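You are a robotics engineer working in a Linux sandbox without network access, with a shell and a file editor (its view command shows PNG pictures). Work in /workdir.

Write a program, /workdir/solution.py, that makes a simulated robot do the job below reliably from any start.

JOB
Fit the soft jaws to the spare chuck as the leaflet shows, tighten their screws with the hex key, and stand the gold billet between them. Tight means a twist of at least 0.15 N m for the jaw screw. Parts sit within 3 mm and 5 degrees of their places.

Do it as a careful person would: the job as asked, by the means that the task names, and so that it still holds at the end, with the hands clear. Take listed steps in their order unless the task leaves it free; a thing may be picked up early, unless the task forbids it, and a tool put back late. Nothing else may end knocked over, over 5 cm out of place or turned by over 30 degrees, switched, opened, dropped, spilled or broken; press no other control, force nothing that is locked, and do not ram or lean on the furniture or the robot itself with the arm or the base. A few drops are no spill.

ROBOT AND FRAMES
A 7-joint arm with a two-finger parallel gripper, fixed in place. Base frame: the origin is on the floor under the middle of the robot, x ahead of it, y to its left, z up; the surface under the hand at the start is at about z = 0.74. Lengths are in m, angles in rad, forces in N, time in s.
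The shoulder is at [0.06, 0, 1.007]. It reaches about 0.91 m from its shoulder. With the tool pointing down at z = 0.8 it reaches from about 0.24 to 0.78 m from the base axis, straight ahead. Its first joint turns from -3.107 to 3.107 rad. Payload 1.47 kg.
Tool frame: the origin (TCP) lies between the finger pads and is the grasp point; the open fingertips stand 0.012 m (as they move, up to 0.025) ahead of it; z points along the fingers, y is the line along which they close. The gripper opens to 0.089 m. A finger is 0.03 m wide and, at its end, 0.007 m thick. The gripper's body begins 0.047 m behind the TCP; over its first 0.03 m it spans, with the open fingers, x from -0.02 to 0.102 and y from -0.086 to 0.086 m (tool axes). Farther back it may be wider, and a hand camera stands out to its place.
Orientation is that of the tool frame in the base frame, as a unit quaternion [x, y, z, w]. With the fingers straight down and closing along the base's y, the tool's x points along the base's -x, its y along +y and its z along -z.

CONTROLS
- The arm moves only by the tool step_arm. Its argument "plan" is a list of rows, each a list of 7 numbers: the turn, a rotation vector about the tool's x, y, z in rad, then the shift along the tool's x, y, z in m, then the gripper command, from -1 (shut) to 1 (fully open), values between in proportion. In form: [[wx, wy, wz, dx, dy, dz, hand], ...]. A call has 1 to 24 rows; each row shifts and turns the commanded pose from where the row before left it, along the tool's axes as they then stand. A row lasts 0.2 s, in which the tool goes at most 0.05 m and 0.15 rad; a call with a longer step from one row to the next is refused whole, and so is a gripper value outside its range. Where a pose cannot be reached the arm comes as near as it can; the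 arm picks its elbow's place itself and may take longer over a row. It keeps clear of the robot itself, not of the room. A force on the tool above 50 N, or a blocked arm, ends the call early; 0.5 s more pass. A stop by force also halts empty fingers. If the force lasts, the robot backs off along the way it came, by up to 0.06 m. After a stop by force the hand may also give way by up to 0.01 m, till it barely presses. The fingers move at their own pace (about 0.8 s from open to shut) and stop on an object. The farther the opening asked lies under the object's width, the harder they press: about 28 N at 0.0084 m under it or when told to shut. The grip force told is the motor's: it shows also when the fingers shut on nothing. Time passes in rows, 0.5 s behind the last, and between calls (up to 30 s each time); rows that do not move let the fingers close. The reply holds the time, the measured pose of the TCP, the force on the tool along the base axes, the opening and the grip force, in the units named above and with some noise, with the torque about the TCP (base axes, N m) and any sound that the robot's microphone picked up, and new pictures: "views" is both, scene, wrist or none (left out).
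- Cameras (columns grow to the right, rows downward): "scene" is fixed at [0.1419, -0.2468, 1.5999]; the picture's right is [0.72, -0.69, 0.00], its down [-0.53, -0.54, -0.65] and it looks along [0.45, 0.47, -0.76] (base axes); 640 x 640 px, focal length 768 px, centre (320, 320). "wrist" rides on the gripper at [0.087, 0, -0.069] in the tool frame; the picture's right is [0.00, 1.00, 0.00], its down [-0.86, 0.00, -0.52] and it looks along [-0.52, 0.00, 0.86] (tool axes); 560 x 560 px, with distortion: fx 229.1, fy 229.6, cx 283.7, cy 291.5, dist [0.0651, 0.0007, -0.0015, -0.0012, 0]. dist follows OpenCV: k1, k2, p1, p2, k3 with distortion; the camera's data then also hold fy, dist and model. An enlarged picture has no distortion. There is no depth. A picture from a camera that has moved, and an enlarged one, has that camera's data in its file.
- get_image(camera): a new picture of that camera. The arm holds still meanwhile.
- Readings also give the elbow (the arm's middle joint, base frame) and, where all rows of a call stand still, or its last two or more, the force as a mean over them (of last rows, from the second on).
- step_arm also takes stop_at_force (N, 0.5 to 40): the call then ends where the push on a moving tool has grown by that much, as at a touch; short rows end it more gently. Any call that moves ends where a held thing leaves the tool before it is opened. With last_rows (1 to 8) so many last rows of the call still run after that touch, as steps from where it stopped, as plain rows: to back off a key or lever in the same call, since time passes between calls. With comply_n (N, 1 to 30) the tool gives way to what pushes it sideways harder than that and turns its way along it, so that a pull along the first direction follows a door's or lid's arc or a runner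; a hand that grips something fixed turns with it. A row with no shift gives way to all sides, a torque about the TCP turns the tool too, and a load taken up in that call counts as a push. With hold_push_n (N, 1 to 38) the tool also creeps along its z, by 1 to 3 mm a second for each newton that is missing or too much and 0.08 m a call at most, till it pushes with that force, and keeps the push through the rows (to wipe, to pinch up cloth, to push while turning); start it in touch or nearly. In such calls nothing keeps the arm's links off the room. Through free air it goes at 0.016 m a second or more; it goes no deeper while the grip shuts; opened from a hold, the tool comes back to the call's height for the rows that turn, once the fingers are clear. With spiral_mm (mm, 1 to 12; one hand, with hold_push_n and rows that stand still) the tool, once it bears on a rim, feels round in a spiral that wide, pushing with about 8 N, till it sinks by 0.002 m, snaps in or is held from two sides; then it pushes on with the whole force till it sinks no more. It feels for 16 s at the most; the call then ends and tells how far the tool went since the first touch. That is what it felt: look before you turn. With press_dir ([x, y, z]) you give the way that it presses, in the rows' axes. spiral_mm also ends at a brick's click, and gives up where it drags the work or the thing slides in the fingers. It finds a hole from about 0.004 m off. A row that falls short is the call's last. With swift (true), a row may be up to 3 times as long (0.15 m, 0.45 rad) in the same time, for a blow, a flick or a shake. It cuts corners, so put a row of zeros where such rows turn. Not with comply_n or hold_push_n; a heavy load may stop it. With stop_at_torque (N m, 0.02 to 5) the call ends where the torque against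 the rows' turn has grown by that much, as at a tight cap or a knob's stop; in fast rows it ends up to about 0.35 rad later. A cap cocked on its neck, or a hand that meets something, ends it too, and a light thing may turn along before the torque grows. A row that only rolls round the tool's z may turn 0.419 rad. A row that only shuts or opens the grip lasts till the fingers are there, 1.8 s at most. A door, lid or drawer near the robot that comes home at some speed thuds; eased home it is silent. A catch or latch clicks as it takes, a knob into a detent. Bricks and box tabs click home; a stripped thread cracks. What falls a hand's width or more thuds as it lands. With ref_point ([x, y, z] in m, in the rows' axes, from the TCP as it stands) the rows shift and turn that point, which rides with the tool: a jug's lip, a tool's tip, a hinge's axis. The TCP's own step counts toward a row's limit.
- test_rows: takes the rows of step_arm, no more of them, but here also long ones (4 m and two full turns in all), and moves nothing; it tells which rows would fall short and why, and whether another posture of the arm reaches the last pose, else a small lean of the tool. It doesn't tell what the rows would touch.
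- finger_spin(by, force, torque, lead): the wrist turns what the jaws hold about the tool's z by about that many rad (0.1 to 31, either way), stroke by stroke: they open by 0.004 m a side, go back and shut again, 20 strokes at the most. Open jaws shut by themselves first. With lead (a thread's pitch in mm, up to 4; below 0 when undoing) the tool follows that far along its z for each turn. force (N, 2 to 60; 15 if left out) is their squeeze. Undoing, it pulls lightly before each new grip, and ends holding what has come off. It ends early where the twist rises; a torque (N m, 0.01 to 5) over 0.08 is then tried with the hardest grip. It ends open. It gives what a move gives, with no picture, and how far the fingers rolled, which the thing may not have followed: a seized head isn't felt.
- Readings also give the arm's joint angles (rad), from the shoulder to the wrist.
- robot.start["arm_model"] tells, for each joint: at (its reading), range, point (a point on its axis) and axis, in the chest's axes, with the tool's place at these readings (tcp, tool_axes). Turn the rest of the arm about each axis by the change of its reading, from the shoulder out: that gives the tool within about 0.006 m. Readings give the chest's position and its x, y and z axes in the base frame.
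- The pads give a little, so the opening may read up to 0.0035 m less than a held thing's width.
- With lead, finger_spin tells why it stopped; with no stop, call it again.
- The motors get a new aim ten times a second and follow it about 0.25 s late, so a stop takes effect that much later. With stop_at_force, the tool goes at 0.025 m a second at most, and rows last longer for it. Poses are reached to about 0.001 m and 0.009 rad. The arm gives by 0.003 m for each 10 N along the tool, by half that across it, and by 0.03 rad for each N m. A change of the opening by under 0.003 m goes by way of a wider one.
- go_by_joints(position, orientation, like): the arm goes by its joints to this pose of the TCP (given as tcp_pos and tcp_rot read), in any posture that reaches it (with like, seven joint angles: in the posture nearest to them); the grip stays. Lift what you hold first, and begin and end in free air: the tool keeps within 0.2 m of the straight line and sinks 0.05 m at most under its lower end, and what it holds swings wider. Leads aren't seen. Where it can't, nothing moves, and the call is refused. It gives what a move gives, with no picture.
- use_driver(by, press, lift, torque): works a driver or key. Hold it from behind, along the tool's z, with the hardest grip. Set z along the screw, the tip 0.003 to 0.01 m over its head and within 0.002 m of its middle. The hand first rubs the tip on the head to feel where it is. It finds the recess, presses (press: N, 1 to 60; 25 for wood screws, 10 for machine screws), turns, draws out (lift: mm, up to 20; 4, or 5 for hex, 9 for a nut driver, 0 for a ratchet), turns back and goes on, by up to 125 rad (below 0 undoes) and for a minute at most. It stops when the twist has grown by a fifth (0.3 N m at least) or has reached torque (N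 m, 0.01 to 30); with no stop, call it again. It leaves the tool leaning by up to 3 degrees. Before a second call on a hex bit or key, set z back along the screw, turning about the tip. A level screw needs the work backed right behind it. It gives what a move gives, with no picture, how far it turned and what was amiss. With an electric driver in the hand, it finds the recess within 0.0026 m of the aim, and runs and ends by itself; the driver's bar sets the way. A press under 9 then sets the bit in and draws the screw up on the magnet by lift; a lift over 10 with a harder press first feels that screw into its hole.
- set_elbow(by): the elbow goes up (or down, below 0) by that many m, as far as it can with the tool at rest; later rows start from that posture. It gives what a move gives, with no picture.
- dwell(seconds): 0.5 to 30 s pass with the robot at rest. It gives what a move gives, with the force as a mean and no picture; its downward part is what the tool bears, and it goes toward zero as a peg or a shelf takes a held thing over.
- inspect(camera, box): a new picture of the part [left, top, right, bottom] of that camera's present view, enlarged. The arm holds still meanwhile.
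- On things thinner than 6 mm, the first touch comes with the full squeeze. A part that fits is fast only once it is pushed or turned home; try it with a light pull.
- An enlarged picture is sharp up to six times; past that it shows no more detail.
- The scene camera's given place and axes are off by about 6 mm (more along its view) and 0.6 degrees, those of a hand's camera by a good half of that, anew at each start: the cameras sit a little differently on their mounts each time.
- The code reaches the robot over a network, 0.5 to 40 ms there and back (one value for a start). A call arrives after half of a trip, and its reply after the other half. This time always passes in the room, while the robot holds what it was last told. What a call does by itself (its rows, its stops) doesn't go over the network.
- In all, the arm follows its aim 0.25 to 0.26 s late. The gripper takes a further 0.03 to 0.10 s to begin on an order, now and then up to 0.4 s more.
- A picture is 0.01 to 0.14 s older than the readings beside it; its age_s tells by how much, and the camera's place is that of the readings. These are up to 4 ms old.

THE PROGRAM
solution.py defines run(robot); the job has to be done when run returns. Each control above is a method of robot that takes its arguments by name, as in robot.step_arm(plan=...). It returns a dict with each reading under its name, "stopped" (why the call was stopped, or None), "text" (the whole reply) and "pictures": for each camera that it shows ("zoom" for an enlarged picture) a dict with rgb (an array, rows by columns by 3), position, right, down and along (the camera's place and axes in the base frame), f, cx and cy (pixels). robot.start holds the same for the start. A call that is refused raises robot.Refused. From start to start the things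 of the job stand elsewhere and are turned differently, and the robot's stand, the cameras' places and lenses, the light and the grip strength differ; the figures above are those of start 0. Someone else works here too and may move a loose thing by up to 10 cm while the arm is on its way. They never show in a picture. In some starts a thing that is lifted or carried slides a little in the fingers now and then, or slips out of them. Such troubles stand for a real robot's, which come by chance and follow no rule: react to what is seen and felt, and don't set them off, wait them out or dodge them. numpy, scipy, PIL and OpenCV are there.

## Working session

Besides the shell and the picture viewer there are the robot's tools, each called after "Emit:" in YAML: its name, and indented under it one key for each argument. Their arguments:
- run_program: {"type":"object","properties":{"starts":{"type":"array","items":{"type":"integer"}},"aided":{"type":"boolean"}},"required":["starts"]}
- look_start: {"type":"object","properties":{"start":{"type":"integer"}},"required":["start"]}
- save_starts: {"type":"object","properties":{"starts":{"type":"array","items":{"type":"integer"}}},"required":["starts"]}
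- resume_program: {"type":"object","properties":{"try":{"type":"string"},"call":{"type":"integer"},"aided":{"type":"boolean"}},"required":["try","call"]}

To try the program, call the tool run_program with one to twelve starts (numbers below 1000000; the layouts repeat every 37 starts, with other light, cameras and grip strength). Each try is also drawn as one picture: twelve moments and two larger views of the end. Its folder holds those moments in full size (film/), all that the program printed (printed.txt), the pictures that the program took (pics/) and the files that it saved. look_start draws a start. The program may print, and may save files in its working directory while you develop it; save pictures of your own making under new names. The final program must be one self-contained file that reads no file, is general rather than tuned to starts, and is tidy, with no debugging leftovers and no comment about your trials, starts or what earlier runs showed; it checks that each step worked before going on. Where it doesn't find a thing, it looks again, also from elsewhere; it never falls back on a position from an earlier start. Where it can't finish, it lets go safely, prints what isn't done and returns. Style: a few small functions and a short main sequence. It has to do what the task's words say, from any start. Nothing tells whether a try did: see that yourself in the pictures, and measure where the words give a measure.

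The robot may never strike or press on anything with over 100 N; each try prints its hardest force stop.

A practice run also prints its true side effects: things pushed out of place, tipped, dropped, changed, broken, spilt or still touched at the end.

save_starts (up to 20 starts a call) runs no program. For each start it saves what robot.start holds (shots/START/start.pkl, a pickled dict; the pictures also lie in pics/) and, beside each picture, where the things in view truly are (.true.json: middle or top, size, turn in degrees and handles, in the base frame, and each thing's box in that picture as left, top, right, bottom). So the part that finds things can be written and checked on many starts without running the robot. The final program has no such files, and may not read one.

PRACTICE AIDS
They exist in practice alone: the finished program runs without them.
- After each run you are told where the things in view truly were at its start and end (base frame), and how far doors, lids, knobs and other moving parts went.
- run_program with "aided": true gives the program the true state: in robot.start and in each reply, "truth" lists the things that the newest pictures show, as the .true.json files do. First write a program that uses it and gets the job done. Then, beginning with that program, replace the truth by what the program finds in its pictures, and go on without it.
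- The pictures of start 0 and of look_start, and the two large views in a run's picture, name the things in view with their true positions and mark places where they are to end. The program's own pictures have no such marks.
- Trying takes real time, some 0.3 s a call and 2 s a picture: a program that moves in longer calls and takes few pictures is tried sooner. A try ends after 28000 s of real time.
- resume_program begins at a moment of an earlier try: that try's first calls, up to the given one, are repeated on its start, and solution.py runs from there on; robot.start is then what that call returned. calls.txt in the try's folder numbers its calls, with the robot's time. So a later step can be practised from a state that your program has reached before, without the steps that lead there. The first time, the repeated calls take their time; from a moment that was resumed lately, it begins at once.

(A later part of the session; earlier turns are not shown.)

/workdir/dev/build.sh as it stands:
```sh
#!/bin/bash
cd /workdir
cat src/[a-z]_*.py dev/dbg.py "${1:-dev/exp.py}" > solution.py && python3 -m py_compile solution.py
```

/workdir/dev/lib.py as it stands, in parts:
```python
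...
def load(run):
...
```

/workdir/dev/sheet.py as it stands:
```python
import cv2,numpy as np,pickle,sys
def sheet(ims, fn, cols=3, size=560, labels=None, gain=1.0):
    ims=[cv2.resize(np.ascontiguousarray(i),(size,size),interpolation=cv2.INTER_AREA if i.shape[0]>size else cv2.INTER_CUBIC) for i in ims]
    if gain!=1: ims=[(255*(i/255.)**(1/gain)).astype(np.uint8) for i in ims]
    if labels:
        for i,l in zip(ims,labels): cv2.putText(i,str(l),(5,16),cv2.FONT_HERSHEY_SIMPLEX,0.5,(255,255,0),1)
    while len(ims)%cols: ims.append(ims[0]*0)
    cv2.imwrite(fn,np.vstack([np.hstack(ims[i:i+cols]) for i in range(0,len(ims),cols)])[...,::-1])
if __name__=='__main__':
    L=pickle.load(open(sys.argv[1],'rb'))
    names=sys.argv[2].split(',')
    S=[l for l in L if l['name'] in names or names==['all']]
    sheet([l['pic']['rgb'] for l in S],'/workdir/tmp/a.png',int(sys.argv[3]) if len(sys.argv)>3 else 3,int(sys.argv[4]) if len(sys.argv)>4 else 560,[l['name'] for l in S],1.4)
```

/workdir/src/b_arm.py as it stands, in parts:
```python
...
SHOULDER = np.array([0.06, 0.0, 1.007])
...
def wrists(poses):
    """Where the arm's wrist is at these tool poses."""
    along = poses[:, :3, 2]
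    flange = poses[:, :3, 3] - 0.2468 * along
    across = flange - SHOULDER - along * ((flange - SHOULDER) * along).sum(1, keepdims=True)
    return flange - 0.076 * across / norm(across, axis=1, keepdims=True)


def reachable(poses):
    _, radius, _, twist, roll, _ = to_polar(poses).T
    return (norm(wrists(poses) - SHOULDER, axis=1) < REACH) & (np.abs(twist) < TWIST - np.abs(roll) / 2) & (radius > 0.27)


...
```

```bash
cd /workdir && cat src/f_find.py src/g_survey.py
```

```text
# ---------------------------------------------------------------- finding the chuck

def spot_chuck(view, height):
    """Where the chuck's pattern of dark jaws matches a picture best, and how well."""
    grid = np.stack(np.meshgrid(*[np.arange(-0.9, 0.9, 0.002)] * 2, [height]), -1)[:, :, 0] + SHOULDER * [1, 1, 0]
    plan = sample(view.tint("dark"), view.project(grid))
    plan = np.nan_to_num(plan, nan=np.nanmedian(plan))
    x, y = np.meshgrid(*[np.arange(-30, 31) * 0.002] * 2)
    found = []
    for yaw in np.radians(np.arange(0, 120, 6)):
        dark = np.hypot(x, y) < 0.019
        for a in yaw + np.radians([0, 120, 240]):
            u, v = x * np.cos(a) + y * np.sin(a), y * np.cos(a) - x * np.sin(a)
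            dark |= (u > 0.026) & (np.abs(v) < 0.015) | (np.hypot(u + 0.058, v) < 0.0075)
        match = cv2.matchTemplate(plan, cv2.GaussianBlur(dark.astype(np.float32), (0, 0), 1.2), cv2.TM_CCOEFF_NORMED)
        _, score, _, (column, row) = cv2.minMaxLoc(match)
        found.append((score, upright(*grid[row + 30, column + 30], yaw)))
    return max(found, key=lambda f: f[0])


def calibrate(views, chuck):
    """The chuck and the error of the camera's mount that fit these views together, and how well they do."""
    def mount_at(x):
        return screwed(x[:3], x[3:6])

    def misses(x):
        for view in views:
            view.pose = view.told @ mount_at(x)
        corners = chuck.moved(*x[6:]).corners()[::8]
        return np.r_[np.ravel([view.project(corners) for view in views]) - np.ravel(seen), 5 * x / spread]

    spread = np.array([0.004] * 3 + [0.006] * 3 + [0.01] * 3 + [0.1])
    seen = [view.project(search(view, [chuck], 0.02, 0.002)[0].corners()[::8]) for view in views]
    rough = least_squares(misses, np.zeros(10), x_scale=spread).x
    misses(rough)
    x, share = fit(views, lambda x: chuck.moved(*(rough + x)[6:]).shapes(), spread,
                   (0.003, 0.002, 0.001, 0.0005), lambda x: mount_at(rough + x))
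    return chuck.moved(*(rough + x)[6:]), mount_at(rough + x), share


def study_chuck(arm, chuck):
    """Look at the chuck from several sides, and measure it and the camera's mount."""
    views = []
    for twist, tilt, distance, aside in ((0, 0.3, 0.3, 0), (-1.6, 0.2, 0.19, 0.08), (-1.6, 0.1, 0.19, -0.06),
                                         (0, 0.8, 0.19, 0), (1.6, 0.1, 0.19, 0.06), (1.6, 0.2, 0.19, -0.08)):
        middle = chuck.pose[:3, 3]
        goal = arm.viewpoint(middle, pointing_down(bearing_of(middle) + twist, tilt), distance) @ frame([0, aside, 0])
        arm.follow(sweep([arm.polar(), to_polar(goal[None])[0]]))
        views.append(arm.look_at(chuck.corners(), 0.01 if views else 0.04))
        if len(views) == 1:
            chuck, _ = search(views[0], [chuck.moved(0, 0, 0, yaw) for yaw in np.arange(-0.15, 0.16, 0.03)], 0.03, 0.002)
    chuck, arm.mount, share = calibrate(views, chuck)
    return chuck, share


def tidy_posture(arm, bearing):
    """Draw the hand in, high over the bench, and bring the arm into its plain elbow-up posture."""
    now = arm.polar()
    arm.follow(sweep([now, np.array([now[0], 0.42, 1.1, now[3], 0, 0]), np.array([bearing, 0.42, 1.1, 0, 0, 0])]))
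    if abs(arm.joints[2]) > 0.5:
        with suppress(arm.robot.Refused):
            arm.act("go_by_joints", position=arm.reply["tcp_pos"], orientation=arm.reply["tcp_rot"],
                    like=[float(bearing), -0.2, 0, 1.8, 0, 1.4, 0])


def find_chuck(arm):
    """The chuck, measured closely. If the arm hides it from the scene camera, the arm moves aside."""
    picture = arm.robot.start["pictures"]["scene"]
    for aside in (1.0, -1.0, 0.0, -2.0, None):
        score, pose = spot_chuck(View(picture), NOMINAL_FACE + 0.006)
        if score > 0.65:
            tidy_posture(arm, bearing_of(pose[:3, 3]))
            chuck, share = study_chuck(arm, Thing(CHUCK, raised(pose, -0.006)))
            if share > 0.55:
                return chuck
        if aside is None:
            raise Unfinished("the chuck was not found")
        tidy_posture(arm, aside)
        picture = arm.robot.get_image(camera="scene")["pictures"]["scene"]


# ---------------------------------------------------------------- the bench

class Bench:
    """What is known of the bench. The chuck's x axis points away from the robot, towards the leaflet."""

    def __init__(self, chuck):
        away = bearing_of(chuck.pose[:3, 3])
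        self.chuck = max((chuck.pose @ upright(yaw=k * 2 * np.pi / 3) for k in range(3)),
                         key=lambda pose: np.cos(heading(pose) - away))
        self.table = self.chuck[2, 3] + TABLE
        self.loose, self.fitted, self.stands, self.leaflet, self.handled = [], [], [], [], set()
        self.fixed = [solid(self.chuck @ frame([0, 0, TABLE - 0.5]), [2, 2, 0.5]),
                      solid(self.chuck @ frame([0, 0, TABLE]), [0.096, 0.096, 0.012]),
                      solid(self.chuck @ frame([0, 0, TABLE]), [0.085, 0.085, -TABLE], rounded=True),
                      *Thing(CHUCK, self.chuck).solids()]

    def solids(self, but=None):
        things = [thing for thing in self.loose + self.fitted if thing is not but]
        return self.fixed + self.leaflet + self.stands + [s for thing in things for s in thing.solids()]

    def clearance(self, poses, points, margins, but=None):
        """For each tool pose, how much room these points of the hand, and the wrist, have to spare."""
        solids = self.solids(but)
        placed = np.einsum("nij,pj->npi", poses[:, :3, :3], points) + poses[:, None, :3, 3]
        return np.minimum((distances(placed, solids).min(2) - margins).min(1), distances(wrists(poses), solids).min(1) - 0.06)

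    def ground(self, view, pixel):
        """The height of what a pixel shows behind any loose thing; None on the leaflet."""
        ray = np.linspace(view.point_at(pixel, self.table + 0.26), view.point_at(pixel, self.table - 0.0005), 261)
        solids = self.leaflet + self.fixed + [s for thing in self.fitted for s in thing.solids()]
        step, which = np.argwhere(distances(ray, solids) == 0)[0]
        return None if which < len(self.leaflet) else ray[step, 2] + 0.0005


def find_leaflet(bench, views):
    """The leaflet's leaning face as an obstacle."""
    guess = Thing(LEAFLET, bench.chuck @ frame([0.15, 0, TABLE]))
    found, _ = search(views[1], [guess.moved(0, 0, 0, yaw) for yaw in np.arange(-0.5, 0.5, 0.04)], 0.17, 0.006)
    found, _ = refine(views, found, (0.008, 0.003))
    return solid(found.pose @ screwed(rotation=[0, 0.558, 0]) @ frame([0.08, 0, 0.156]), [0.082, 0.213, 0.158])


def blobs(view, kind, table):
    """The pixels where the tint of this kind stands out most, at about its size."""
    corners, tint = kind.parts[0]
    size = np.sqrt(np.prod(np.sort(np.ptp(corners, axis=0))[1:])) / view.grain(view.point_at(view.centre, table))
    image = view.tint(tint)
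    response = cv2.GaussianBlur(image, (0, 0), 0.35 * size) - cv2.GaussianBlur(image, (0, 0), 1.0 * size)
    peaks = np.argwhere((response == cv2.dilate(response, np.ones((int(size) | 1,) * 2))) & (response > 0.05))
    return [peak[::-1] + 0.5 for peak in sorted(peaks, key=lambda peak: -response[tuple(peak)])]


def identify(view, kind, pixel, ground, fallen):
    """The best match for a thing of this kind near a pixel, standing or also fallen over, and its contrast."""
    candidates = []
    for rotation in [(0, 0, 0), *kind.falls * fallen]:
        thing = resting(kind, [0, 0, ground], rotation)
        marked = thing.shapes()[0][0].mean(0)
        turns = 1 if any(rotation) and kind is not KEY else kind.turns
        for yaw in np.arange(0, 2 * np.pi / turns, 0.17) if turns else [0]:
            turned = thing.moved(0, 0, 0, yaw)
            candidates.append(turned.moved(*view.point_at(pixel, marked[2]) - turned.shapes()[0][0].mean(0)))
    size = np.ptp(kind.parts[0][0], axis=0).max()
    thing, _ = search(view, candidates, 0.36 * size, 0.06 * size)
    thing, _ = refine([view], thing, (0.003, 0.0015))
    return thing, contrast(view, thing.shapes(), np.zeros((1, 3)), 0.0015)[0]


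def spot(bench, views, kind, fallen):
    """The loose things of this kind in these views that lie clear of all things found so far, the clearest first."""
    matches = []
    for view in views:
        grounds = [(pixel, bench.ground(view, pixel)) for pixel in blobs(view, kind, bench.table)]
        grounds = [(pixel, z) for pixel, z in grounds if z is not None and (fallen or z < bench.table + 0.002)]
        matches += [identify(view, kind, pixel, z, fallen) for pixel, z in grounds[:8]]
    things = []
    for thing, score in sorted(matches, key=lambda match: -match[1]):
        taken = [s for other in bench.loose + things for s in other.solids()]
        taken += [s for other in bench.loose for s in other.stands()]
        if score > (0.85 if kind is SCREW else 0.65) and (not taken or distances(thing.middle(), taken).min() > 0.007):
            things.append(thing)
    return things


def overview(arm, bench, x, y):
    """A picture from high over this place of the bench."""
    goal = arm.viewpoint(carry(bench.chuck, [x, y, TABLE]), pointing_down(heading(bench.chuck), 0.35), 0.42)
    travel(arm, bench, goal)
    return arm.photograph([114, 5, 454, 345])


def survey(arm, bench, wanted):
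    """Find all loose things anew; where one of the wanted kind is missing, look further and for fallen ones too."""
    views = [overview(arm, bench, 0, y) for y in (0.24, 0, -0.26)]
    bench.leaflet = [find_leaflet(bench, views)]
    for further in ([], [(-0.15, -0.4), (-0.15, 0), (-0.15, 0.4)]):
        views += [overview(arm, bench, x, y) for x, y in further]
        bench.loose = []
        for kind, count in STOCK.items():
            count -= sum(thing.kind is kind for thing in bench.fitted)
            if count:
                bench.loose += spot(bench, views, kind, kind in bench.handled or bool(further))[:count]
        if sum(thing.kind is wanted for thing in bench.loose + bench.fitted) == STOCK[wanted]:
            break
    bench.stands = [s for thing in bench.loose for s in thing.stands()]
```

```bash
cd /workdir && cat src/h_plan.py dev/dbg.py dev/exp.py dev/lib.py dev/tsurvey.py
```

```text
# ---------------------------------------------------------------- planning

HOVER = 0.048
SPARE = 0.010


@dataclass
class Plan:
    thing: Thing
    grasp: np.ndarray         # the tool in the thing's frame
    width: float
    goal: Thing


def route(arm, bench, goal, load=None):
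    """The lowest way to a tool pose that is within reach and keeps the hand and its load clear."""
    points, margins = hand_shape(arm.gap, arm.gap)
    if load:
        cargo = carry(load.pose, np.vstack([lattice(c.min(0), c.max(0), 0.012) for c, _ in load.kind.parts]))
        points, margins = np.r_[points, cargo], np.r_[margins, np.zeros(len(cargo))]
    start, end = arm.polar(), to_polar(goal[None])[0]
    needed = min(0.015, bench.clearance(np.array([arm.aim, goal]), points, margins).min() - 0.001)
    ways = [[start, end]]
    for rise, radius in product((0, 0.03, 0.06, 0.1, 0.15), (1, 0.62, 0.5)):
        z = min(max(start[2], end[2]) + rise, 1.15)
        ways.append([start, *[np.r_[p[0], min(p[1], radius), z, p[3:]] for p in (start, end)], end])
    for way in ways:
        path = sweep(way)
        if norm(wrists(path) - SHOULDER, axis=1).max() < REACH + 0.003:
            if bench.clearance(sweep(way, 0.3), points, margins).min() >= needed:
                return path
    raise Retry("no clear way")


def travel(arm, bench, goal, load=None):
    if not arm.follow(route(arm, bench, goal, load)):
        raise Retry(arm.reply["stopped"] or "the arm fell short")


def grasps(kind, axes):
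    """Grasps with these tool axes at many depths: the tool poses, the width held and how much the pads cover."""
    low, high = np.array(kind.hold)
    spots = np.stack(np.meshgrid(*np.linspace(low, high, 17).T), -1).reshape(-1, 3)
    spots = (spots - (low + high) / 2) @ axes
    width = np.ptp(spots[:, 1]) if kind.turns else high[0] - low[0]
    options = list(product(np.linspace(-1, 1, 17) * spots[:, 2].max(), (0, -0.008, 0.008)))
    poses = [frame((low + high) / 2, axes) @ frame([side, 0, depth - fingertip(width)]) for depth, side in options]
    cover = [np.mean((np.abs(spots[:, 0] - side) <= 0.015) & (spots[:, 2] <= depth + 1e-6) & (spots[:, 2] > depth - 0.04))
             * (1 - 15 * abs(side)) for depth, side in options]
    return np.array(poses), width, np.array(cover) * min(1, 1 / max(cover))


def strain(pose):
    """How awkward a tool pose is."""
    _, _, _, twist, *lean = to_polar(pose[None])[0]
    return 1.5 * norm(lean) + 0.02 * twist ** 2 if norm(lean) < 1.1 and abs(twist) < TWIST else np.inf


def choose(bench, things, goals, tilts):
    """The easiest way to take one of the things to one of the goals with a single grasp, or None."""
    def usable(poses, width, but=None):
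        good = reachable(poses) & reachable(frame([0, 0, HOVER]) @ poses)
        if good.any():
            good[good] = bench.clearance(poses[good], *hand_shape(min(width + SPARE, OPEN), width), but) > 0
        return good

    kind, options, best, least = things[0].kind, [], None, np.inf
    for thing, yaw, tilt in product(things, np.arange(0, 6.28, np.pi / (2 if kind.turns else 6)), tilts):
        axes = pointing_down(yaw, tilt)
        anchor = frame(np.mean(kind.hold, 0), axes)
        cost = strain(thing.pose @ anchor) + (0.8 * abs(np.sin(yaw)) if kind.turns else 0)
        if cost < np.inf:
            options.append((cost, thing, axes, anchor))
    for cost, thing, axes, anchor in sorted(options, key=lambda option: option[0]):
        if cost > least:
            break
        poses, width, cover = grasps(kind, axes)
        cover = cover * usable(thing.pose @ poses, width)
        if cover.max() < 0.15:
            continue
        for extra, goal in sorted(((strain(goal.pose @ anchor), goal) for goal in goals), key=lambda pair: pair[0]):
            if cost + extra - np.log(cover.max()) >= least:
                break
            both = cover * usable(goal.pose @ poses, width, thing)
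            if both.max() >= 0.15 and cost + extra - np.log(both.max()) < least:
                best, least = Plan(thing, poses[both.argmax()], width, goal), cost + extra - np.log(both.max())
    return best


def free_spot(bench, thing):
    """A place on the table near a thing, within easy reach and with room all round."""
    spots = carry(bench.chuck, [[x, y, TABLE] for x in np.arange(-0.2, 0.1, 0.02) for y in np.arange(-0.4, 0.41, 0.02)])
    room = distances(spots + [0, 0, 0.006], bench.solids(thing)[1:]).min(1)
    radius = norm((spots - SHOULDER)[:, :2], axis=1)
    return spots[np.argmax(10 * np.minimum(room, 0.09) - 5 * np.maximum(np.abs(radius - 0.54) - 0.08, 0)
                           - norm(spots - thing.middle(), axis=1))]


def variants(thing):
    """The poses in which a thing looks the same."""
    turns = thing.kind.turns or 12
    return [Thing(thing.kind, thing.pose @ upright(yaw=k * 2 * np.pi / turns), thing.sunk) for k in range(turns)]


def plan_move(bench, things, places):
    """A way to one of the places, or else to a free spot from where it can be taken anew."""
    goals = [goal for place in places for goal in variants(place)]
    standing = [thing for thing in things if thing.pose[2, 2] > 0.9]
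    plan = standing and choose(bench, standing, goals, np.radians([0, -10, 10, -20, 20]))
    if plan:
        return plan, True
    thing = min(things, key=lambda thing: norm(thing.middle() - SHOULDER))
    rest = resting(thing.kind, free_spot(bench, thing))
    spots = [rest.moved(0, 0, 0, yaw) for yaw in bearing_of(rest.middle()) + np.radians([45, -45, 135, -135, 75, -75, 105, -105])]
    plan = choose(bench, [thing], spots, np.radians(np.arange(-180, 180, 5)))
    if plan:
        return plan, False
    raise Retry(f"no way to take the {thing.kind.name}")



# ================= debug layer (development only) =================
import pickle, time as _time
np.set_printoptions(suppress=True, precision=2, linewidth=200)
LOG = []
class Spy:
    def __init__(self, robot):
        self._r = robot; self.start = robot.start; self.Refused = robot.Refused; self.n = 0; self.last = robot.start
    def __getattr__(self, name):
        f = getattr(self._r, name)
        def call(**kw):
            r = f(**kw); self.n += 1
            if 'tcp_pos' in r: self.last = r
            if r.get('pictures'):
                pic = dict(list(r['pictures'].values())[0]); rgb = pic.pop('rgb')
                LOG.append(dict(n=self.n, pic=pic, png=cv2.imencode('.png', rgb)[1], truth=r.get('truth'), tcp=self.last['tcp_pos'], rot=self.last['tcp_rot'], gap=self.last['finger_gap'], t=self.last['t']))
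                with open('log.pkl', 'ab') as fh: pickle.dump(LOG[-1], fh)
            odd = {k: v for k, v in r.items() if k.startswith(('heard', 'out of', 'turned', 'the tool went'))}
            st = r.get('stopped')
            if odd or (st and 'as was asked' not in st):
                print(f'   [{self.n} t={r.get("t")} {name}]', st or '', odd or '', 'p', r.get('tcp_pos'), 'gap', r.get('finger_gap'))
            return r
        return call
def run(robot):
    robot = Spy(robot); arm = Arm(robot)
    chuck = find_chuck(arm); bench = Bench(chuck)
    survey(arm, bench, KEY)
    print([t.kind.name[0] for t in bench.loose] if len(bench.loose) != 11 else 'all', np.round(arm.joints, 1), arm.reply['t'])
    pickle.dump((arm.mount, bench.chuck), open('cal2.pkl', 'wb'))
import glob, pickle, sys, time
for f in sorted(glob.glob('/workdir/src/[a-z]_*.py')): exec(compile(open(f).read(), f, 'exec'))
sys.path.insert(0,'/workdir/dev')
from sheet import sheet
np.set_printoptions(suppress=True, precision=2, linewidth=200)
def load(run):
    out=[]
    with open(f'/workdir/runs/{run}/log.pkl','rb') as fh:
        while True:
            try: l=pickle.load(fh)
            except EOFError: break
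            if 'png' in l: l['pic']['rgb']=cv2.imdecode(l.pop('png'),1)
            out.append(l)
    return out
def draw(view, shapes, gain=1.3, im=None, col=(255,0,255)):
    if im is None: im = (255 * (np.clip(view.rgb,0,255) / 255) ** (1 / gain)).astype(np.uint8).copy()
    for k,b,n in outlines(view, shapes):
        for u, v in view.project(b @ shapes[k][0]):
            if 0 <= u < im.shape[1]-1 and 0 <= v < im.shape[0]: im[int(v), int(u):int(u)+2] = col
    return im
from lib import *
NAMES={'brass drive key':KEY,'soft jaw':JAW,'jaw screw':SCREW,'red-handled hex key':HEX_KEY,'anodized setting billet':BILLET}
fallen=int(sys.argv[1]); ims=[]
for r in sys.argv[2:]:
    L=load(r); M,F=pickle.load(open(f'../runs/{r}/cal2.pkl','rb'))
    t=time.time()
    views=[View(l['pic'],M) for l in L[6:9]]
    truth={(t['name'],tuple(t['centre'])):t for l in L for t in l['truth']}.values()
    b=Bench(Thing(CHUCK,F)); b.leaflet=[find_leaflet(b,views)]
    P=inv(b.chuck)@inv(b.leaflet[0][0])@frame([-0.08,0,-0.156])
    line_=f'{r} leaf {(P[:2,3]*1000).round()} {np.degrees(np.arctan2(-P[0,1],P[1,1])):.0f} '
    pics=[draw(v,[(carry(b.chuck@P,block(0,0,0.21,0,0.31)),'pale')]) for v in views]
    for kind,n in STOCK.items():
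        f=spot(b,views,kind,fallen); T=[t for t in truth if NAMES.get(t['name']) is kind]; line_+=f'| {kind.name[:3]} '
        b.loose+=f[:n]; worst=0
        for th in f:
            t_=min(T,key=lambda t:norm(th.middle()-t['centre'])); d=norm(th.middle()-t_['centre'])*1000
            dy=(np.degrees(heading(th.pose))-t_['yaw']+180/kind.turns)%(360/kind.turns)-180/kind.turns if kind.turns else 0
            if d>4 or abs(dy)>7 or th.pose[2,2]<0.9: line_+=f'({d:.1f},{dy:.0f}{"F" if th.pose[2,2]<0.9 else ""}) '
            for v,im in zip(views,pics): draw(v,th.shapes(),im=im,col=(255,0,255) if d<20 else (0,255,0))
        if len(f)!=n: line_+=f'N={len(f)} '
    b.stands=[s for th in b.loose for s in th.stands()]
    names={k:k.name for k in STOCK}
    pickle.dump((F,b.leaflet,[(th.kind.name,th.pose,th.sunk) for th in b.loose]),open(f'../tmp/layout{int(r.split("start")[1])%37}.pkl','wb'))
    h=b.loose[0]; hb=bearing_of(h.middle())
    print(line_,f'hex r {norm((h.middle()-SHOULDER)[:2]):.3f} rel {(np.degrees(heading(h.pose)-hb)+90)%180-90:.0f} {time.time()-t:.0f}s',flush=True); ims+=pics
sheet(ims[:12],'../tmp/a.png',3,560)
```

```bash
cd /workdir && ls runs/018_start20 runs/018_start20/* | head -60; cat runs/018_start20/printed.txt; cat runs/018_start20/calls.txt; python3 - <<'E'
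import pickle,glob
f=sorted(glob.glob('shots/*/start.pkl'))[0]
s=pickle.load(open(f,'rb'))
print(s.keys())
import pprint; pprint.pprint(s['arm_model'])
E
```

```text
runs/018_start20/calls.txt
runs/018_start20/film.png
runs/018_start20/log.pkl
runs/018_start20/printed.txt
runs/018_start20/solution.py

runs/018_start20:
calls.txt
film
film.png
log.pkl
pics
printed.txt
solution.py

runs/018_start20/film:
00_0s.png
01_6s.png
02_6s.png
03_14s.png
04_14s.png
05_22s.png
06_22s.png
07_28s.png
08_28s.png
09_37s.png
10_37s.png
11_37s.png

runs/018_start20/pics:
000_scene.json
000_scene.png
000_wrist.json
000_wrist.png
006_zoom.json
006_zoom.png
010_zoom.json
010_zoom.png
013_zoom.json
013_zoom.png
017_zoom.json
017_zoom.png
021_zoom.json
021_zoom.png
024_zoom.json
024_zoom.png
   [15 t=26.5 step_arm]  {'out of reach, approached as far as the arm can': 'row 14 (row 14: the arm is stretched; short by 0.01 m and 0.087 rad)'} p [0.6328, 0.1384, 0.9066] gap 0.0888
   [21 t=36.8 step_arm]  {'out of reach, approached as far as the arm can': 'row 20 (row 20: joint 6, 7 at its end (1 is at the shoulder); short by 0.008 m and 0.035 rad)'} p [0.5141, 0.3264, 1.0239] gap 0.0888
Traceback (most recent call last):
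  File "solution.py", line 819, in run
    survey(arm, bench, KEY)
    ~~~~~~^^^^^^^^^^^^^^^^^
  File "solution.py", line 659, in survey
    views = [overview(arm, bench, 0, y) for y in (0.24, 0, -0.26)]
             ~~~~~~~~^^^^^^^^^^^^^^^^^^
  File "solution.py", line 653, in overview
    travel(arm, bench, goal)
    ~~~~~~^^^^^^^^^^^^^^^^^^
  File "solution.py", line 709, in travel
    raise Retry(arm.reply["stopped"] or "the arm fell short")
<run_path>.Retry: the arm fell short
1 6.3 s step_arm
2 7.3 s step_arm
3 8.6 s step_arm
4 9.6 s dwell
5 9.7 s inspect
6 13.9 s step_arm
7 14.9 s dwell
8 14.9 s inspect
9 16.4 s step_arm
10 17.4 s dwell
11 17.4 s inspect
12 22.0 s step_arm
13 23.0 s dwell
14 23.1 s inspect
15 26.5 s step_arm
16 27.5 s dwell
17 27.6 s inspect
18 29.1 s step_arm
19 30.1 s dwell
20 30.2 s inspect
21 36.8 s step_arm
dict_keys(['stopped', 'text', 't', 'tcp_pos', 'tcp_rot', 'contact_force', 'moment', 'finger_gap', 'grip_force', 'joint angles', 'elbow', 'chest position', 'chest axes', 'pictures', 'arm_model'])
{'at': [0.8512, 0.06772, 0.00628, 1.53135, -0.00052, 1.54235, -2.28446],
 'axis': [[0.0, 0.0, 1.0],
          [-0.752, 0.6591, 0.0],
          [0.0447, 0.0509, 0.9977],
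          [-0.7562, 0.6543, 0.0004],
          [0.6541, 0.7559, -0.0284],
          [-0.7562, 0.6543, -0.0001],
          [0.0001, 0.0, -1.0]],
 'point': [[0.06, 0.0, 0.0],
           [0.06, 0.0, 0.0],
           [0.0731, 0.0149, 0.2923],
           [0.1074, 0.0545, 0.2888],
           [0.3328, 0.3151, 0.3565],
           [0.3328, 0.3151, 0.3565],
           [0.3826, 0.3725, 0.2595]],
 'range': [[-3.05433, 3.05433],
           [-2.02458, 2.05949],
           [-3.05433, 3.05433],
           [-0.05236, 3.15905],
           [-3.05433, 3.05433],
           [-1.65806, 3.10669],
           [-3.05433, 3.05433]],
 'slides': [False, False, False, False, False, False, False],
 'tcp': [0.3826, 0.3725, 0.1097],
 'tool_axes': [[-1.0, -0.0004, 0.0], [-0.0004, 1.0, 0.0], [0.0001, 0.0, -1.0]]}
```

View /workdir/start0/pics/000_scene.png

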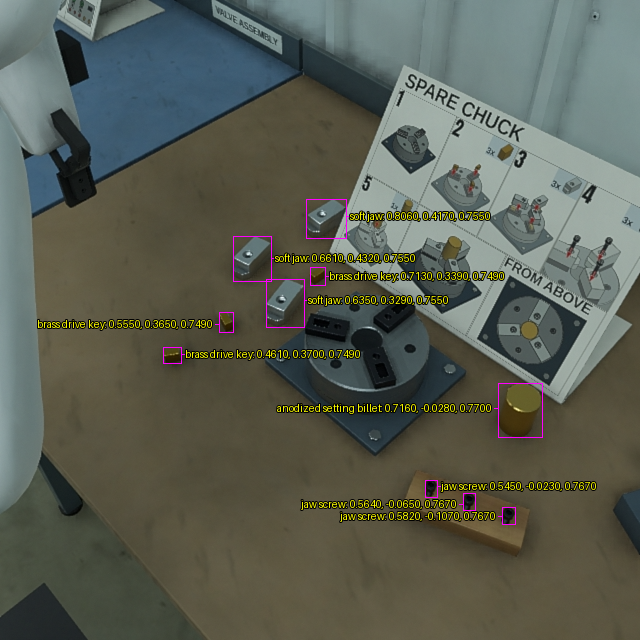

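```bash
cd /workdir && python3 - <<'E'
import re
p='src/b_arm.py'; s=open(p).read()
s=s.replace('''def reachable(poses):''','''def bends(poses):
    """How far the wrist is bent at these tool poses. Near zero, small moves swing the joints widely."""
    wrist = wrists(poses) - SHOULDER
    span = norm(wrist, axis=1)
    slope = np.arcsin(wrist[:, 2] / span) - np.arccos(np.minimum((span ** 2 + 0.0347) / (0.7024 * span), 1)) - 0.2225
    forearm = np.c_[wrist[:, :2] * (np.cos(slope) / norm(wrist[:, :2], axis=1))[:, None], np.sin(slope)]
    return np.arccos(np.clip((forearm * poses[:, :3, 2]).sum(1), -1, 1))


def reachable(poses):''')
open(p,'w').write(s)
p='src/f_find.py'; s=open(p).read()
s=s.replace('''((0, 0.3, 0.3, 0), (-1.6, 0.2, 0.19, 0.08), (-1.6, 0.1, 0.19, -0.06),
                                         (0, 0.8, 0.19, 0), (1.6, 0.1, 0.19, 0.06), (1.6, 0.2, 0.19, -0.08)):''','''((0, 0.3, 0.3, 0), (-1.6, 0.2, 0.19, 0.08), (-1.6, 0.7, 0.19, 0),
                                         (-1.6, 0.1, 0.19, -0.06), (1.6, 0.1, 0.19, 0.06), (1.6, 0.7, 0.19, 0),
                                         (1.6, 0.2, 0.19, -0.08)):''')
open(p,'w').write(s)
p='dev/dbg.py'; s=open(p).read()
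s=s.replace("gap=self.last['finger_gap'], t=self.last['t']))","gap=self.last['finger_gap'], t=self.last['t'], joints=self.last['joint angles']))")
s=s.replace("'p', r.get('tcp_pos'), 'gap', r.get('finger_gap'))","'p', r.get('tcp_pos'), 'gap', r.get('finger_gap'), 'J', np.round(self.last['joint angles'], 1))")
open(p,'w').write(s)
p='dev/tsurvey.py'; s=open(p).read()
s=s.replace("L[6:9]","(L[7:10] if 'joints' in L[0] else L[6:9])")
open(p,'w').write(s)
E
dev/build.sh && cd dev && (python3 tsurvey.py 0 016_start{0,3,7,23} 017_start{1,2,4,5,6,8,9,10,11,12,13,14} 018_start{15,16,17,18,19,21,22,24,25} > ../tmp/tsurvey.txt 2>&1 &)
```

```text
(no output)
```

Emit:
run_program:
  starts: [20,26,27,28,29,30,31,32,33,34,35,36]
  aided: true

```text
start 20: the program ran to its end; ended at 52 s after 34 calls; force stops 0; side effects: none; picture: runs/019_start20/film.png
truly, at the start (base frame, m): brass drive key middle [0.49, 0.337, 0.749], turned -134.0 degrees; soft jaw middle [0.639, 0.33, 0.755], turned 30.0 degrees; brass drive key middle [0.449, 0.398, 0.749], turned 132.0 degrees; soft jaw middle [0.627, 0.418, 0.755], turned -32.0 degrees; brass drive key middle [0.489, 0.394, 0.749], turned 118.0 degrees; soft jaw middle [0.719, 0.526, 0.755], turned 50.0 degrees; anodized setting billet middle [0.738, -0.037, 0.77], turned -114.0 degrees; jaw screw middle [0.647, 0.002, 0.767], turned -87.0 degrees; jaw screw middle [0.65, -0.044, 0.767], turned -87.0 degrees; jaw screw middle [0.652, -0.09, 0.767], turned -87.0 degrees
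truly, at the end (base frame, m): brass drive key middle [0.49, 0.337, 0.749], turned -134.0 degrees; soft jaw middle [0.639, 0.33, 0.755], turned 30.0 degrees; brass drive key middle [0.449, 0.398, 0.749], turned 132.0 degrees; soft jaw middle [0.627, 0.418, 0.755], turned -32.0 degrees; brass drive key middle [0.489, 0.394, 0.749], turned 118.0 degrees; soft jaw middle [0.719, 0.526, 0.755], turned 50.0 degrees; anodized setting billet middle [0.738, -0.037, 0.77], turned -114.0 degrees; jaw screw middle [0.647, 0.002, 0.767], turned -87.0 degrees; jaw screw middle [0.65, -0.044, 0.767], turned -87.0 degrees; jaw screw middle [0.652, -0.09, 0.767], turned -87.0 degrees; red-handled hex key middle [0.51, -0.208, 0.804], turned -58.0 degrees; key holder middle [0.51, -0.208, 0.76], turned -58.0 degrees; screw rack middle [0.65, -0.044, 0.754], turned -87.0 degrees
all [-0.3 -0.4  0.   2.3  0.1  0.9 -0.3] 51.7

start 26: the program ran to its end; ended at 50 s after 34 calls; force stops 0; side effects: none; picture: runs/019_start26/film.png
truly, at the start (base frame, m): brass drive key middle [0.44, 0.272, 0.749], turned -10.0 degrees; soft jaw middle [0.665, 0.346, 0.755], turned 129.0 degrees; brass drive key middle [0.53, 0.362, 0.749], turned -148.0 degrees; soft jaw middle [0.732, 0.44, 0.755], turned 14.0 degrees; brass drive key middle [0.597, 0.362, 0.749], turned 16.0 degrees; soft jaw middle [0.627, 0.479, 0.755], turned 6.0 degrees; anodized setting billet middle [0.648, -0.034, 0.77], turned -9.0 degrees; jaw screw middle [0.42, 0.091, 0.767], turned -62.0 degrees; jaw screw middle [0.442, 0.051, 0.767], turned -62.0 degrees; jaw screw middle [0.463, 0.01, 0.767], turned -62.0 degrees; screw rack middle [0.442, 0.051, 0.754], turned -62.0 degrees
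truly, at the end (base frame, m): brass drive key middle [0.44, 0.272, 0.749], turned -10.0 degrees; soft jaw middle [0.665, 0.346, 0.755], turned 129.0 degrees; brass drive key middle [0.53, 0.362, 0.749], turned -148.0 degrees; soft jaw middle [0.732, 0.44, 0.755], turned 14.0 degrees; brass drive key middle [0.597, 0.362, 0.749], turned 16.0 degrees; soft jaw middle [0.627, 0.479, 0.755], turned 6.0 degrees; anodized setting billet middle [0.648, -0.034, 0.77], turned -9.0 degrees; jaw screw middle [0.42, 0.091, 0.767], turned -62.0 degrees; jaw screw middle [0.442, 0.051, 0.767], turned -62.0 degrees; jaw screw middle [0.463, 0.01, 0.767], turned -62.0 degrees; red-handled hex key middle [0.524, -0.227, 0.804], turned -120.0 degrees; key holder middle [0.524, -0.227, 0.76], turned -120.0 degrees; screw rack middle [0.442, 0.051, 0.754], turned -62.0 degrees
all [-0.3 -0.4  0.   2.3  0.1  0.9 -0.3] 50.4

start 27: the program ran to its end; ended at 51 s after 34 calls; force stops 0; side effects: none; picture: runs/019_start27/film.png
truly, at the start (base frame, m): brass drive key middle [0.469, -0.491, 0.749], turned -80.0 degrees; soft jaw middle [0.489, -0.573, 0.755], turned -119.0 degrees; brass drive key middle [0.532, -0.508, 0.749], turned -109.0 degrees; soft jaw middle [0.572, -0.625, 0.755], turned -75.0 degrees; brass drive key middle [0.661, -0.535, 0.749], turned -47.0 degrees; soft jaw middle [0.646, -0.614, 0.755], turned -89.0 degrees; anodized setting billet middle [0.148, -0.585, 0.77], turned 46.0 degrees; jaw screw middle [0.119, -0.387, 0.767], turned -146.0 degrees; jaw screw middle [0.081, -0.413, 0.767], turned -146.0 degrees; jaw screw middle [0.043, -0.439, 0.767], turned -146.0 degrees; screw rack middle [0.081, -0.413, 0.754],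 turned -146.0 degrees
truly, at the end (base frame, m): brass drive key middle [0.469, -0.491, 0.749], turned -80.0 degrees; soft jaw middle [0.489, -0.573, 0.755], turned -119.0 degrees; brass drive key middle [0.532, -0.508, 0.749], turned -109.0 degrees; anodized setting billet middle [0.148, -0.585, 0.77], turned 46.0 degrees; jaw screw middle [0.119, -0.387, 0.767], turned -146.0 degrees; jaw screw middle [0.081, -0.413, 0.767], turned -146.0 degrees; jaw screw middle [0.043, -0.439, 0.767], turned -146.0 degrees; red-handled hex key middle [-0.002, -0.634, 0.804], turned -142.0 degrees; screw rack middle [0.081, -0.413, 0.754], turned -146.0 degrees; key holder middle [-0.002, -0.634, 0.76], turned -142.0 degrees
all [-1.3 -0.5 -0.2  2.3 -0.2  0.9  0.1] 50.6

start 28: the program ran to its end; ended at 51 s after 33 calls; force stops 0; side effects: none; picture: runs/019_start28/film.png
truly, at the start (base frame, m): brass drive key middle [0.486, 0.033, 0.749], turned -34.0 degrees; soft jaw middle [0.642, 0.155, 0.755], turned 3.0 degrees; brass drive key middle [0.523, 0.146, 0.749], turned 34.0 degrees; soft jaw middle [0.681, 0.209, 0.755], turned -180.0 degrees; brass drive key middle [0.612, 0.29, 0.749], turned 80.0 degrees; soft jaw middle [0.755, 0.277, 0.755], turned 1.0 degrees; anodized setting billet middle [0.694, -0.23, 0.77], turned 76.0 degrees; jaw screw middle [0.465, -0.124, 0.767], turned -61.0 degrees; jaw screw middle [0.487, -0.164, 0.767], turned -61.0 degrees; jaw screw middle [0.51, -0.205, 0.767], turned -61.0 degrees; screw rack middle [0.487, -0.164, 0.754], turned -61.0 degrees
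truly, at the end (base frame, m): brass drive key middle [0.486, 0.033, 0.749], turned -34.0 degrees; soft jaw middle [0.642, 0.155, 0.755], turned 3.0 degrees; brass drive key middle [0.523, 0.146, 0.749], turned 34.0 degrees; soft jaw middle [0.681, 0.209, 0.755], turned -180.0 degrees; brass drive key middle [0.612, 0.29, 0.749], turned 80.0 degrees; soft jaw middle [0.755, 0.277, 0.755], turned 1.0 degrees; anodized setting billet middle [0.694, -0.23, 0.77], turned 76.0 degrees; jaw screw middle [0.465, -0.124, 0.767], turned -61.0 degrees; jaw screw middle [0.487, -0.164, 0.767], turned -61.0 degrees; jaw screw middle [0.51, -0.205, 0.767], turned -61.0 degrees; red-handled hex key middle [0.732, -0.395, 0.804], turned -121.0 degrees; screw rack middle [0.487, -0.164, 0.754], turned -61.0 degrees; key holder middle [0.732, -0.395, 0.76], turned -121.0 degrees
all [-1.2  0.   0.6  1.8  0.2  1.  -0.7] 51.1

start 29: the program ran to its end; ended at 53 s after 34 calls; force stops 0; side effects: none; picture: runs/019_start29/film.png
truly, at the start (base frame, m): brass drive key middle [0.426, 0.365, 0.749], turned -24.0 degrees; soft jaw middle [0.607, 0.385, 0.755], turned -2.0 degrees; brass drive key middle [0.6, 0.452, 0.749], turned -123.0 degrees; soft jaw middle [0.706, 0.447, 0.755], turned -30.0 degrees; brass drive key middle [0.541, 0.486, 0.749], turned 25.0 degrees; soft jaw middle [0.495, 0.589, 0.755], turned 18.0 degrees; anodized setting billet middle [0.704, 0.039, 0.77], turned -118.0 degrees; jaw screw middle [0.521, 0.028, 0.767], turned -71.0 degrees; jaw screw middle [0.536, -0.016, 0.767], turned -71.0 degrees; jaw screw middle [0.551, -0.059, 0.767], turned -71.0 degrees
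truly, at the end (base frame, m): brass drive key middle [0.426, 0.365, 0.749], turned -24.0 degrees; soft jaw middle [0.607, 0.385, 0.755], turned -2.0 degrees; brass drive key middle [0.6, 0.452, 0.749], turned -123.0 degrees; soft jaw middle [0.706, 0.447, 0.755], turned -30.0 degrees; brass drive key middle [0.541, 0.486, 0.749], turned 25.0 degrees; soft jaw middle [0.495, 0.589, 0.755], turned 18.0 degrees; anodized setting billet middle [0.704, 0.039, 0.77], turned -118.0 degrees; jaw screw middle [0.521, 0.028, 0.767], turned -71.0 degrees; jaw screw middle [0.536, -0.016, 0.767], turned -71.0 degrees; jaw screw middle [0.551, -0.059, 0.767], turned -71.0 degrees; red-handled hex key middle [0.636, -0.093, 0.804], turned -82.0 degrees; screw rack middle [0.536, -0.016, 0.754], turned -71.0 degrees; key holder middle [0.636, -0.093, 0.76], turned -82.0 degrees
all [ 0.  -0.5 -0.1  2.3 -0.   0.9 -0.1] 52.5

start 30: the program ran to its end; ended at 53 s after 34 calls; force stops 0; side effects: none; picture: runs/019_start30/film.png
truly, at the start (base frame, m): brass drive key middle [0.513, 0.375, 0.749], turned -43.0 degrees; soft jaw middle [0.756, 0.308, 0.755], turned -29.0 degrees; brass drive key middle [0.574, 0.417, 0.749], turned 13.0 degrees; soft jaw middle [0.66, 0.425, 0.755], turned 36.0 degrees; brass drive key middle [0.481, 0.457, 0.749], turned -22.0 degrees; soft jaw middle [0.699, 0.522, 0.755], turned 23.0 degrees; anodized setting billet middle [0.748, 0.009, 0.77], turned -120.0 degrees; jaw screw middle [0.465, 0.015, 0.767], turned -57.0 degrees; jaw screw middle [0.49, -0.024, 0.767], turned -57.0 degrees; jaw screw middle [0.515, -0.062, 0.767], turned -57.0 degrees
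truly, at the end (base frame, m): brass drive key middle [0.513, 0.375, 0.749], turned -43.0 degrees; soft jaw middle [0.756, 0.308, 0.755], turned -29.0 degrees; anodized setting billet middle [0.748, 0.009, 0.77], turned -120.0 degrees; jaw screw middle [0.465, 0.015, 0.767], turned -57.0 degrees; jaw screw middle [0.49, -0.024, 0.767], turned -57.0 degrees; jaw screw middle [0.515, -0.062, 0.767], turned -57.0 degrees; screw rack middle [0.49, -0.024, 0.754], turned -57.0 degrees; red-handled hex key middle [0.819, -0.147, 0.804], turned -115.0 degrees; key holder middle [0.819, -0.147, 0.76], turned -115.0 degrees
['b', 's', 's', 's', 'k', 'k', 'k', 's', 's', 's'] [-0.  -0.3 -0.2  2.2  0.   0.9 -0.2] 52.9

start 31: the program ran to its end; ended at 50 s after 33 calls; force stops 0; side effects: none; picture: runs/019_start31/film.png
truly, at the start (base frame, m): brass drive key middle [0.463, 0.319, 0.749], turned -143.0 degrees; soft jaw middle [0.745, 0.425, 0.755], turned 6.0 degrees; brass drive key middle [0.541, 0.467, 0.749], turned -28.0 degrees; soft jaw middle [0.653, 0.415, 0.755], turned 5.0 degrees; brass drive key middle [0.527, 0.407, 0.749], turned 18.0 degrees; soft jaw middle [0.672, 0.48, 0.755], turned 6.0 degrees; anodized setting billet middle [0.707, 0.031, 0.77], turned -45.0 degrees; jaw screw middle [0.502, 0.081, 0.767], turned -113.0 degrees; jaw screw middle [0.484, 0.039, 0.767], turned -113.0 degrees; jaw screw middle [0.465, -0.004, 0.767], turned -113.0 degrees
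truly, at the end (base frame, m): brass drive key middle [0.463, 0.319, 0.749], turned -143.0 degrees; soft jaw middle [0.745, 0.425, 0.755], turned 6.0 degrees; brass drive key middle [0.541, 0.467, 0.749], turned -28.0 degrees; soft jaw middle [0.653, 0.415, 0.755], turned 5.0 degrees; brass drive key middle [0.527, 0.407, 0.749], turned 18.0 degrees; soft jaw middle [0.672, 0.48, 0.755], turned 6.0 degrees; anodized setting billet middle [0.707, 0.031, 0.77], turned -45.0 degrees; jaw screw middle [0.502, 0.081, 0.767], turned -113.0 degrees; jaw screw middle [0.484, 0.039, 0.767], turned -113.0 degrees; jaw screw middle [0.465, -0.004, 0.767], turned -113.0 degrees; screw rack middle [0.484, 0.039, 0.754], turned -113.0 degrees; red-handled hex key middle [0.765, -0.167, 0.804], turned -91.0 degrees; key holder middle [0.765, -0.167, 0.76], turned -91.0 degrees
all [ 0.1 -0.3 -0.1  2.2 -0.   0.9 -0.1] 49.9

start 32: the program ran to its end; ended at 51 s after 34 calls; force stops 0; side effects: none; picture: runs/019_start32/film.png
truly, at the start (base frame, m): brass drive key middle [0.422, 0.269, 0.749], turned -17.0 degrees; soft jaw middle [0.632, 0.338, 0.755], turned -3.0 degrees; brass drive key middle [0.478, 0.339, 0.749], turned 26.0 degrees; soft jaw middle [0.62, 0.408, 0.755], turned 15.0 degrees; brass drive key middle [0.464, 0.437, 0.749], turned 13.0 degrees; soft jaw middle [0.693, 0.532, 0.755], turned 10.0 degrees; anodized setting billet middle [0.759, 0.011, 0.77], turned -78.0 degrees; jaw screw middle [0.468, 0.027, 0.767], turned -54.0 degrees; jaw screw middle [0.495, -0.011, 0.767], turned -54.0 degrees; jaw screw middle [0.522, -0.048, 0.767], turned -54.0 degrees
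truly, at the end (base frame, m): brass drive key middle [0.422, 0.269, 0.749], turned -17.0 degrees; soft jaw middle [0.632, 0.338, 0.755], turned -3.0 degrees; brass drive key middle [0.478, 0.339, 0.749], turned 26.0 degrees; soft jaw middle [0.62, 0.408, 0.755], turned 15.0 degrees; brass drive key middle [0.464, 0.437, 0.749], turned 13.0 degrees; soft jaw middle [0.693, 0.532, 0.755], turned 10.0 degrees; anodized setting billet middle [0.759, 0.011, 0.77], turned -78.0 degrees; jaw screw middle [0.468, 0.027, 0.767], turned -54.0 degrees; jaw screw middle [0.495, -0.011, 0.767], turned -54.0 degrees; jaw screw middle [0.522, -0.048, 0.767], turned -54.0 degrees; screw rack middle [0.495, -0.011, 0.754], turned -54.0 degrees; red-handled hex key middle [0.721, -0.175, 0.804], turned -55.0 degrees; key holder middle [0.721, -0.175, 0.76], turned -55.0 degrees
all [-0.3 -0.4  0.   2.3  0.1  0.9 -0.3] 51.3

start 33: the program ran to its end; ended at 54 s after 35 calls; force stops 0; side effects: none; picture: runs/019_start33/film.png
truly, at the start (base frame, m): brass drive key middle [0.437, 0.326, 0.749], turned 89.0 degrees; soft jaw middle [0.642, 0.378, 0.755], turned 78.0 degrees; brass drive key middle [0.557, 0.432, 0.749], turned -28.0 degrees; soft jaw middle [0.642, 0.465, 0.755], turned 6.0 degrees; brass drive key middle [0.465, 0.523, 0.749], turned -112.0 degrees; soft jaw middle [0.537, 0.573, 0.755], turned 22.0 degrees; anodized setting billet middle [0.643, -0.03, 0.77], turned -103.0 degrees; jaw screw middle [0.449, 0.109, 0.767], turned -72.0 degrees; jaw screw middle [0.463, 0.065, 0.767], turned -72.0 degrees; jaw screw middle [0.477, 0.021, 0.767], turned -72.0 degrees; red-handled hex key middle [0.593, -0.139, 0.804], turned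 -93.0 degrees; screw rack middle [0.463, 0.065, 0.754], turned -72.0 degrees; key holder middle [0.593, -0.139, 0.76], turned -93.0 degrees
truly, at the end (base frame, m): brass drive key middle [0.437, 0.326, 0.749], turned 89.0 degrees; soft jaw middle [0.642, 0.378, 0.755], turned 78.0 degrees; brass drive key middle [0.557, 0.432, 0.749], turned -28.0 degrees; soft jaw middle [0.642, 0.465, 0.755], turned 6.0 degrees; brass drive key middle [0.465, 0.523, 0.749], turned -112.0 degrees; soft jaw middle [0.537, 0.573, 0.755], turned 22.0 degrees; anodized setting billet middle [0.643, -0.03, 0.77], turned -103.0 degrees; jaw screw middle [0.449, 0.109, 0.767], turned -72.0 degrees; jaw screw middle [0.463, 0.065, 0.767], turned -72.0 degrees; jaw screw middle [0.477, 0.021, 0.767], turned -72.0 degrees; red-handled hex key middle [0.593, -0.139, 0.804], turned -93.0 degrees; screw rack middle [0.463, 0.065, 0.754], turned -72.0 degrees; key holder middle [0.593, -0.139, 0.76], turned -93.0 degrees
all [-0.2 -0.5  0.   2.3  0.1  0.9 -0.2] 53.8

start 34: the program ran to its end; ended at 53 s after 34 calls; force stops 0; side effects: none; picture: runs/019_start34/film.png
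truly, at the start (base frame, m): brass drive key middle [0.39, -0.36, 0.749], turned -113.0 degrees; soft jaw middle [0.428, -0.551, 0.755], turned 56.0 degrees; brass drive key middle [0.486, -0.407, 0.749], turned -116.0 degrees; soft jaw middle [0.541, -0.673, 0.755], turned -117.0 degrees; brass drive key middle [0.487, -0.579, 0.749], turned 84.0 degrees; soft jaw middle [0.63, -0.548, 0.755], turned -77.0 degrees; anodized setting billet middle [0.112, -0.588, 0.77], turned -155.0 degrees; jaw screw middle [0.111, -0.447, 0.767], turned -171.0 degrees; jaw screw middle [0.065, -0.454, 0.767], turned -171.0 degrees; jaw screw middle [0.02, -0.462, 0.767], turned -171.0 degrees
truly, at the end (base frame, m): brass drive key middle [0.39, -0.36, 0.749], turned -113.0 degrees; soft jaw middle [0.428, -0.551, 0.755], turned 56.0 degrees; brass drive key middle [0.486, -0.407, 0.749], turned -116.0 degrees; soft jaw middle [0.541, -0.673, 0.755], turned -117.0 degrees; brass drive key middle [0.487, -0.579, 0.749], turned 84.0 degrees; soft jaw middle [0.63, -0.548, 0.755], turned -77.0 degrees; anodized setting billet middle [0.112, -0.588, 0.77], turned -155.0 degrees; jaw screw middle [0.111, -0.447, 0.767], turned -171.0 degrees; jaw screw middle [0.065, -0.454, 0.767], turned -171.0 degrees; jaw screw middle [0.02, -0.462, 0.767], turned -171.0 degrees; red-handled hex key middle [-0.128, -0.561, 0.804], turned 153.0 degrees; screw rack middle [0.065, -0.454, 0.754], turned -171.0 degrees; key holder middle [-0.128, -0.561, 0.76], turned 153.0 degrees
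all [-1.5 -0.4 -0.2  2.3 -0.1  0.9 -0.1] 52.7

start 35: the program ran to its end; ended at 52 s after 35 calls; force stops 0; side effects: none; picture: runs/019_start35/film.png
truly, at the start (base frame, m): brass drive key middle [0.523, 0.356, 0.749], turned -4.0 degrees; soft jaw middle [0.641, 0.387, 0.755], turned 130.0 degrees; brass drive key middle [0.452, 0.383, 0.749], turned -16.0 degrees; soft jaw middle [0.628, 0.468, 0.755], turned 30.0 degrees; brass drive key middle [0.458, 0.434, 0.749], turned -23.0 degrees; soft jaw middle [0.611, 0.548, 0.755], turned -147.0 degrees; anodized setting billet middle [0.634, 0.047, 0.77], turned -94.0 degrees; jaw screw middle [0.546, -0.009, 0.767], turned -113.0 degrees; jaw screw middle [0.528, -0.051, 0.767], turned -113.0 degrees; jaw screw middle [0.51, -0.093, 0.767], turned -113.0 degrees; screw rack middle [0.528, -0.051, 0.754], turned -113.0 degrees; red-handled hex key middle [0.7, -0.088, 0.804], turned -59.0 degrees; key holder middle [0.7, -0.088, 0.76], turned -59.0 degrees
truly, at the end (base frame, m): brass drive key middle [0.523, 0.356, 0.749], turned -4.0 degrees; soft jaw middle [0.641, 0.387, 0.755], turned 130.0 degrees; brass drive key middle [0.452, 0.383, 0.749], turned -16.0 degrees; soft jaw middle [0.628, 0.468, 0.755], turned 30.0 degrees; brass drive key middle [0.458, 0.434, 0.749], turned -23.0 degrees; soft jaw middle [0.611, 0.548, 0.755], turned -147.0 degrees; anodized setting billet middle [0.634, 0.047, 0.77], turned -94.0 degrees; jaw screw middle [0.546, -0.009, 0.767], turned -113.0 degrees; jaw screw middle [0.528, -0.051, 0.767], turned -113.0 degrees; jaw screw middle [0.51, -0.093, 0.767], turned -113.0 degrees; screw rack middle [0.528, -0.051, 0.754], turned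 -113.0 degrees; red-handled hex key middle [0.7, -0.088, 0.804], turned -59.0 degrees; key holder middle [0.7, -0.088, 0.76], turned -59.0 degrees
all [-0.2 -0.5  0.   2.3  0.1  0.9 -0.2] 51.7

start 36: the program ran to its end; ended at 51 s after 33 calls; force stops 0; side effects: none; picture: runs/019_start36/film.png
truly, at the start (base frame, m): brass drive key middle [0.547, 0.375, 0.749], turned -97.0 degrees; soft jaw middle [0.719, 0.403, 0.755], turned -76.0 degrees; brass drive key middle [0.477, 0.441, 0.749], turned -9.0 degrees; soft jaw middle [0.612, 0.428, 0.755], turned 20.0 degrees; brass drive key middle [0.598, 0.512, 0.749], turned -30.0 degrees; soft jaw middle [0.741, 0.538, 0.755], turned -29.0 degrees; anodized setting billet middle [0.718, 0.033, 0.77], turned 113.0 degrees; jaw screw middle [0.617, 0.038, 0.767], turned -105.0 degrees; jaw screw middle [0.605, -0.006, 0.767], turned -105.0 degrees; jaw screw middle [0.593, -0.05, 0.767], turned -105.0 degrees
truly, at the end (base frame, m): brass drive key middle [0.547, 0.375, 0.749], turned -97.0 degrees; soft jaw middle [0.719, 0.403, 0.755], turned -76.0 degrees; brass drive key middle [0.477, 0.441, 0.749], turned -9.0 degrees; soft jaw middle [0.612, 0.428, 0.755], turned 20.0 degrees; anodized setting billet middle [0.718, 0.033, 0.77], turned 113.0 degrees; jaw screw middle [0.617, 0.038, 0.767], turned -105.0 degrees; jaw screw middle [0.605, -0.006, 0.767], turned -105.0 degrees; jaw screw middle [0.593, -0.05, 0.767], turned -105.0 degrees; red-handled hex key middle [0.612, -0.14, 0.804], turned -111.0 degrees; screw rack middle [0.605, -0.006, 0.754], turned -105.0 degrees; key holder middle [0.612, -0.14, 0.76], turned -111.0 degrees
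all [-0.1 -0.5 -0.   2.3  0.   0.9 -0.1] 51.1
```

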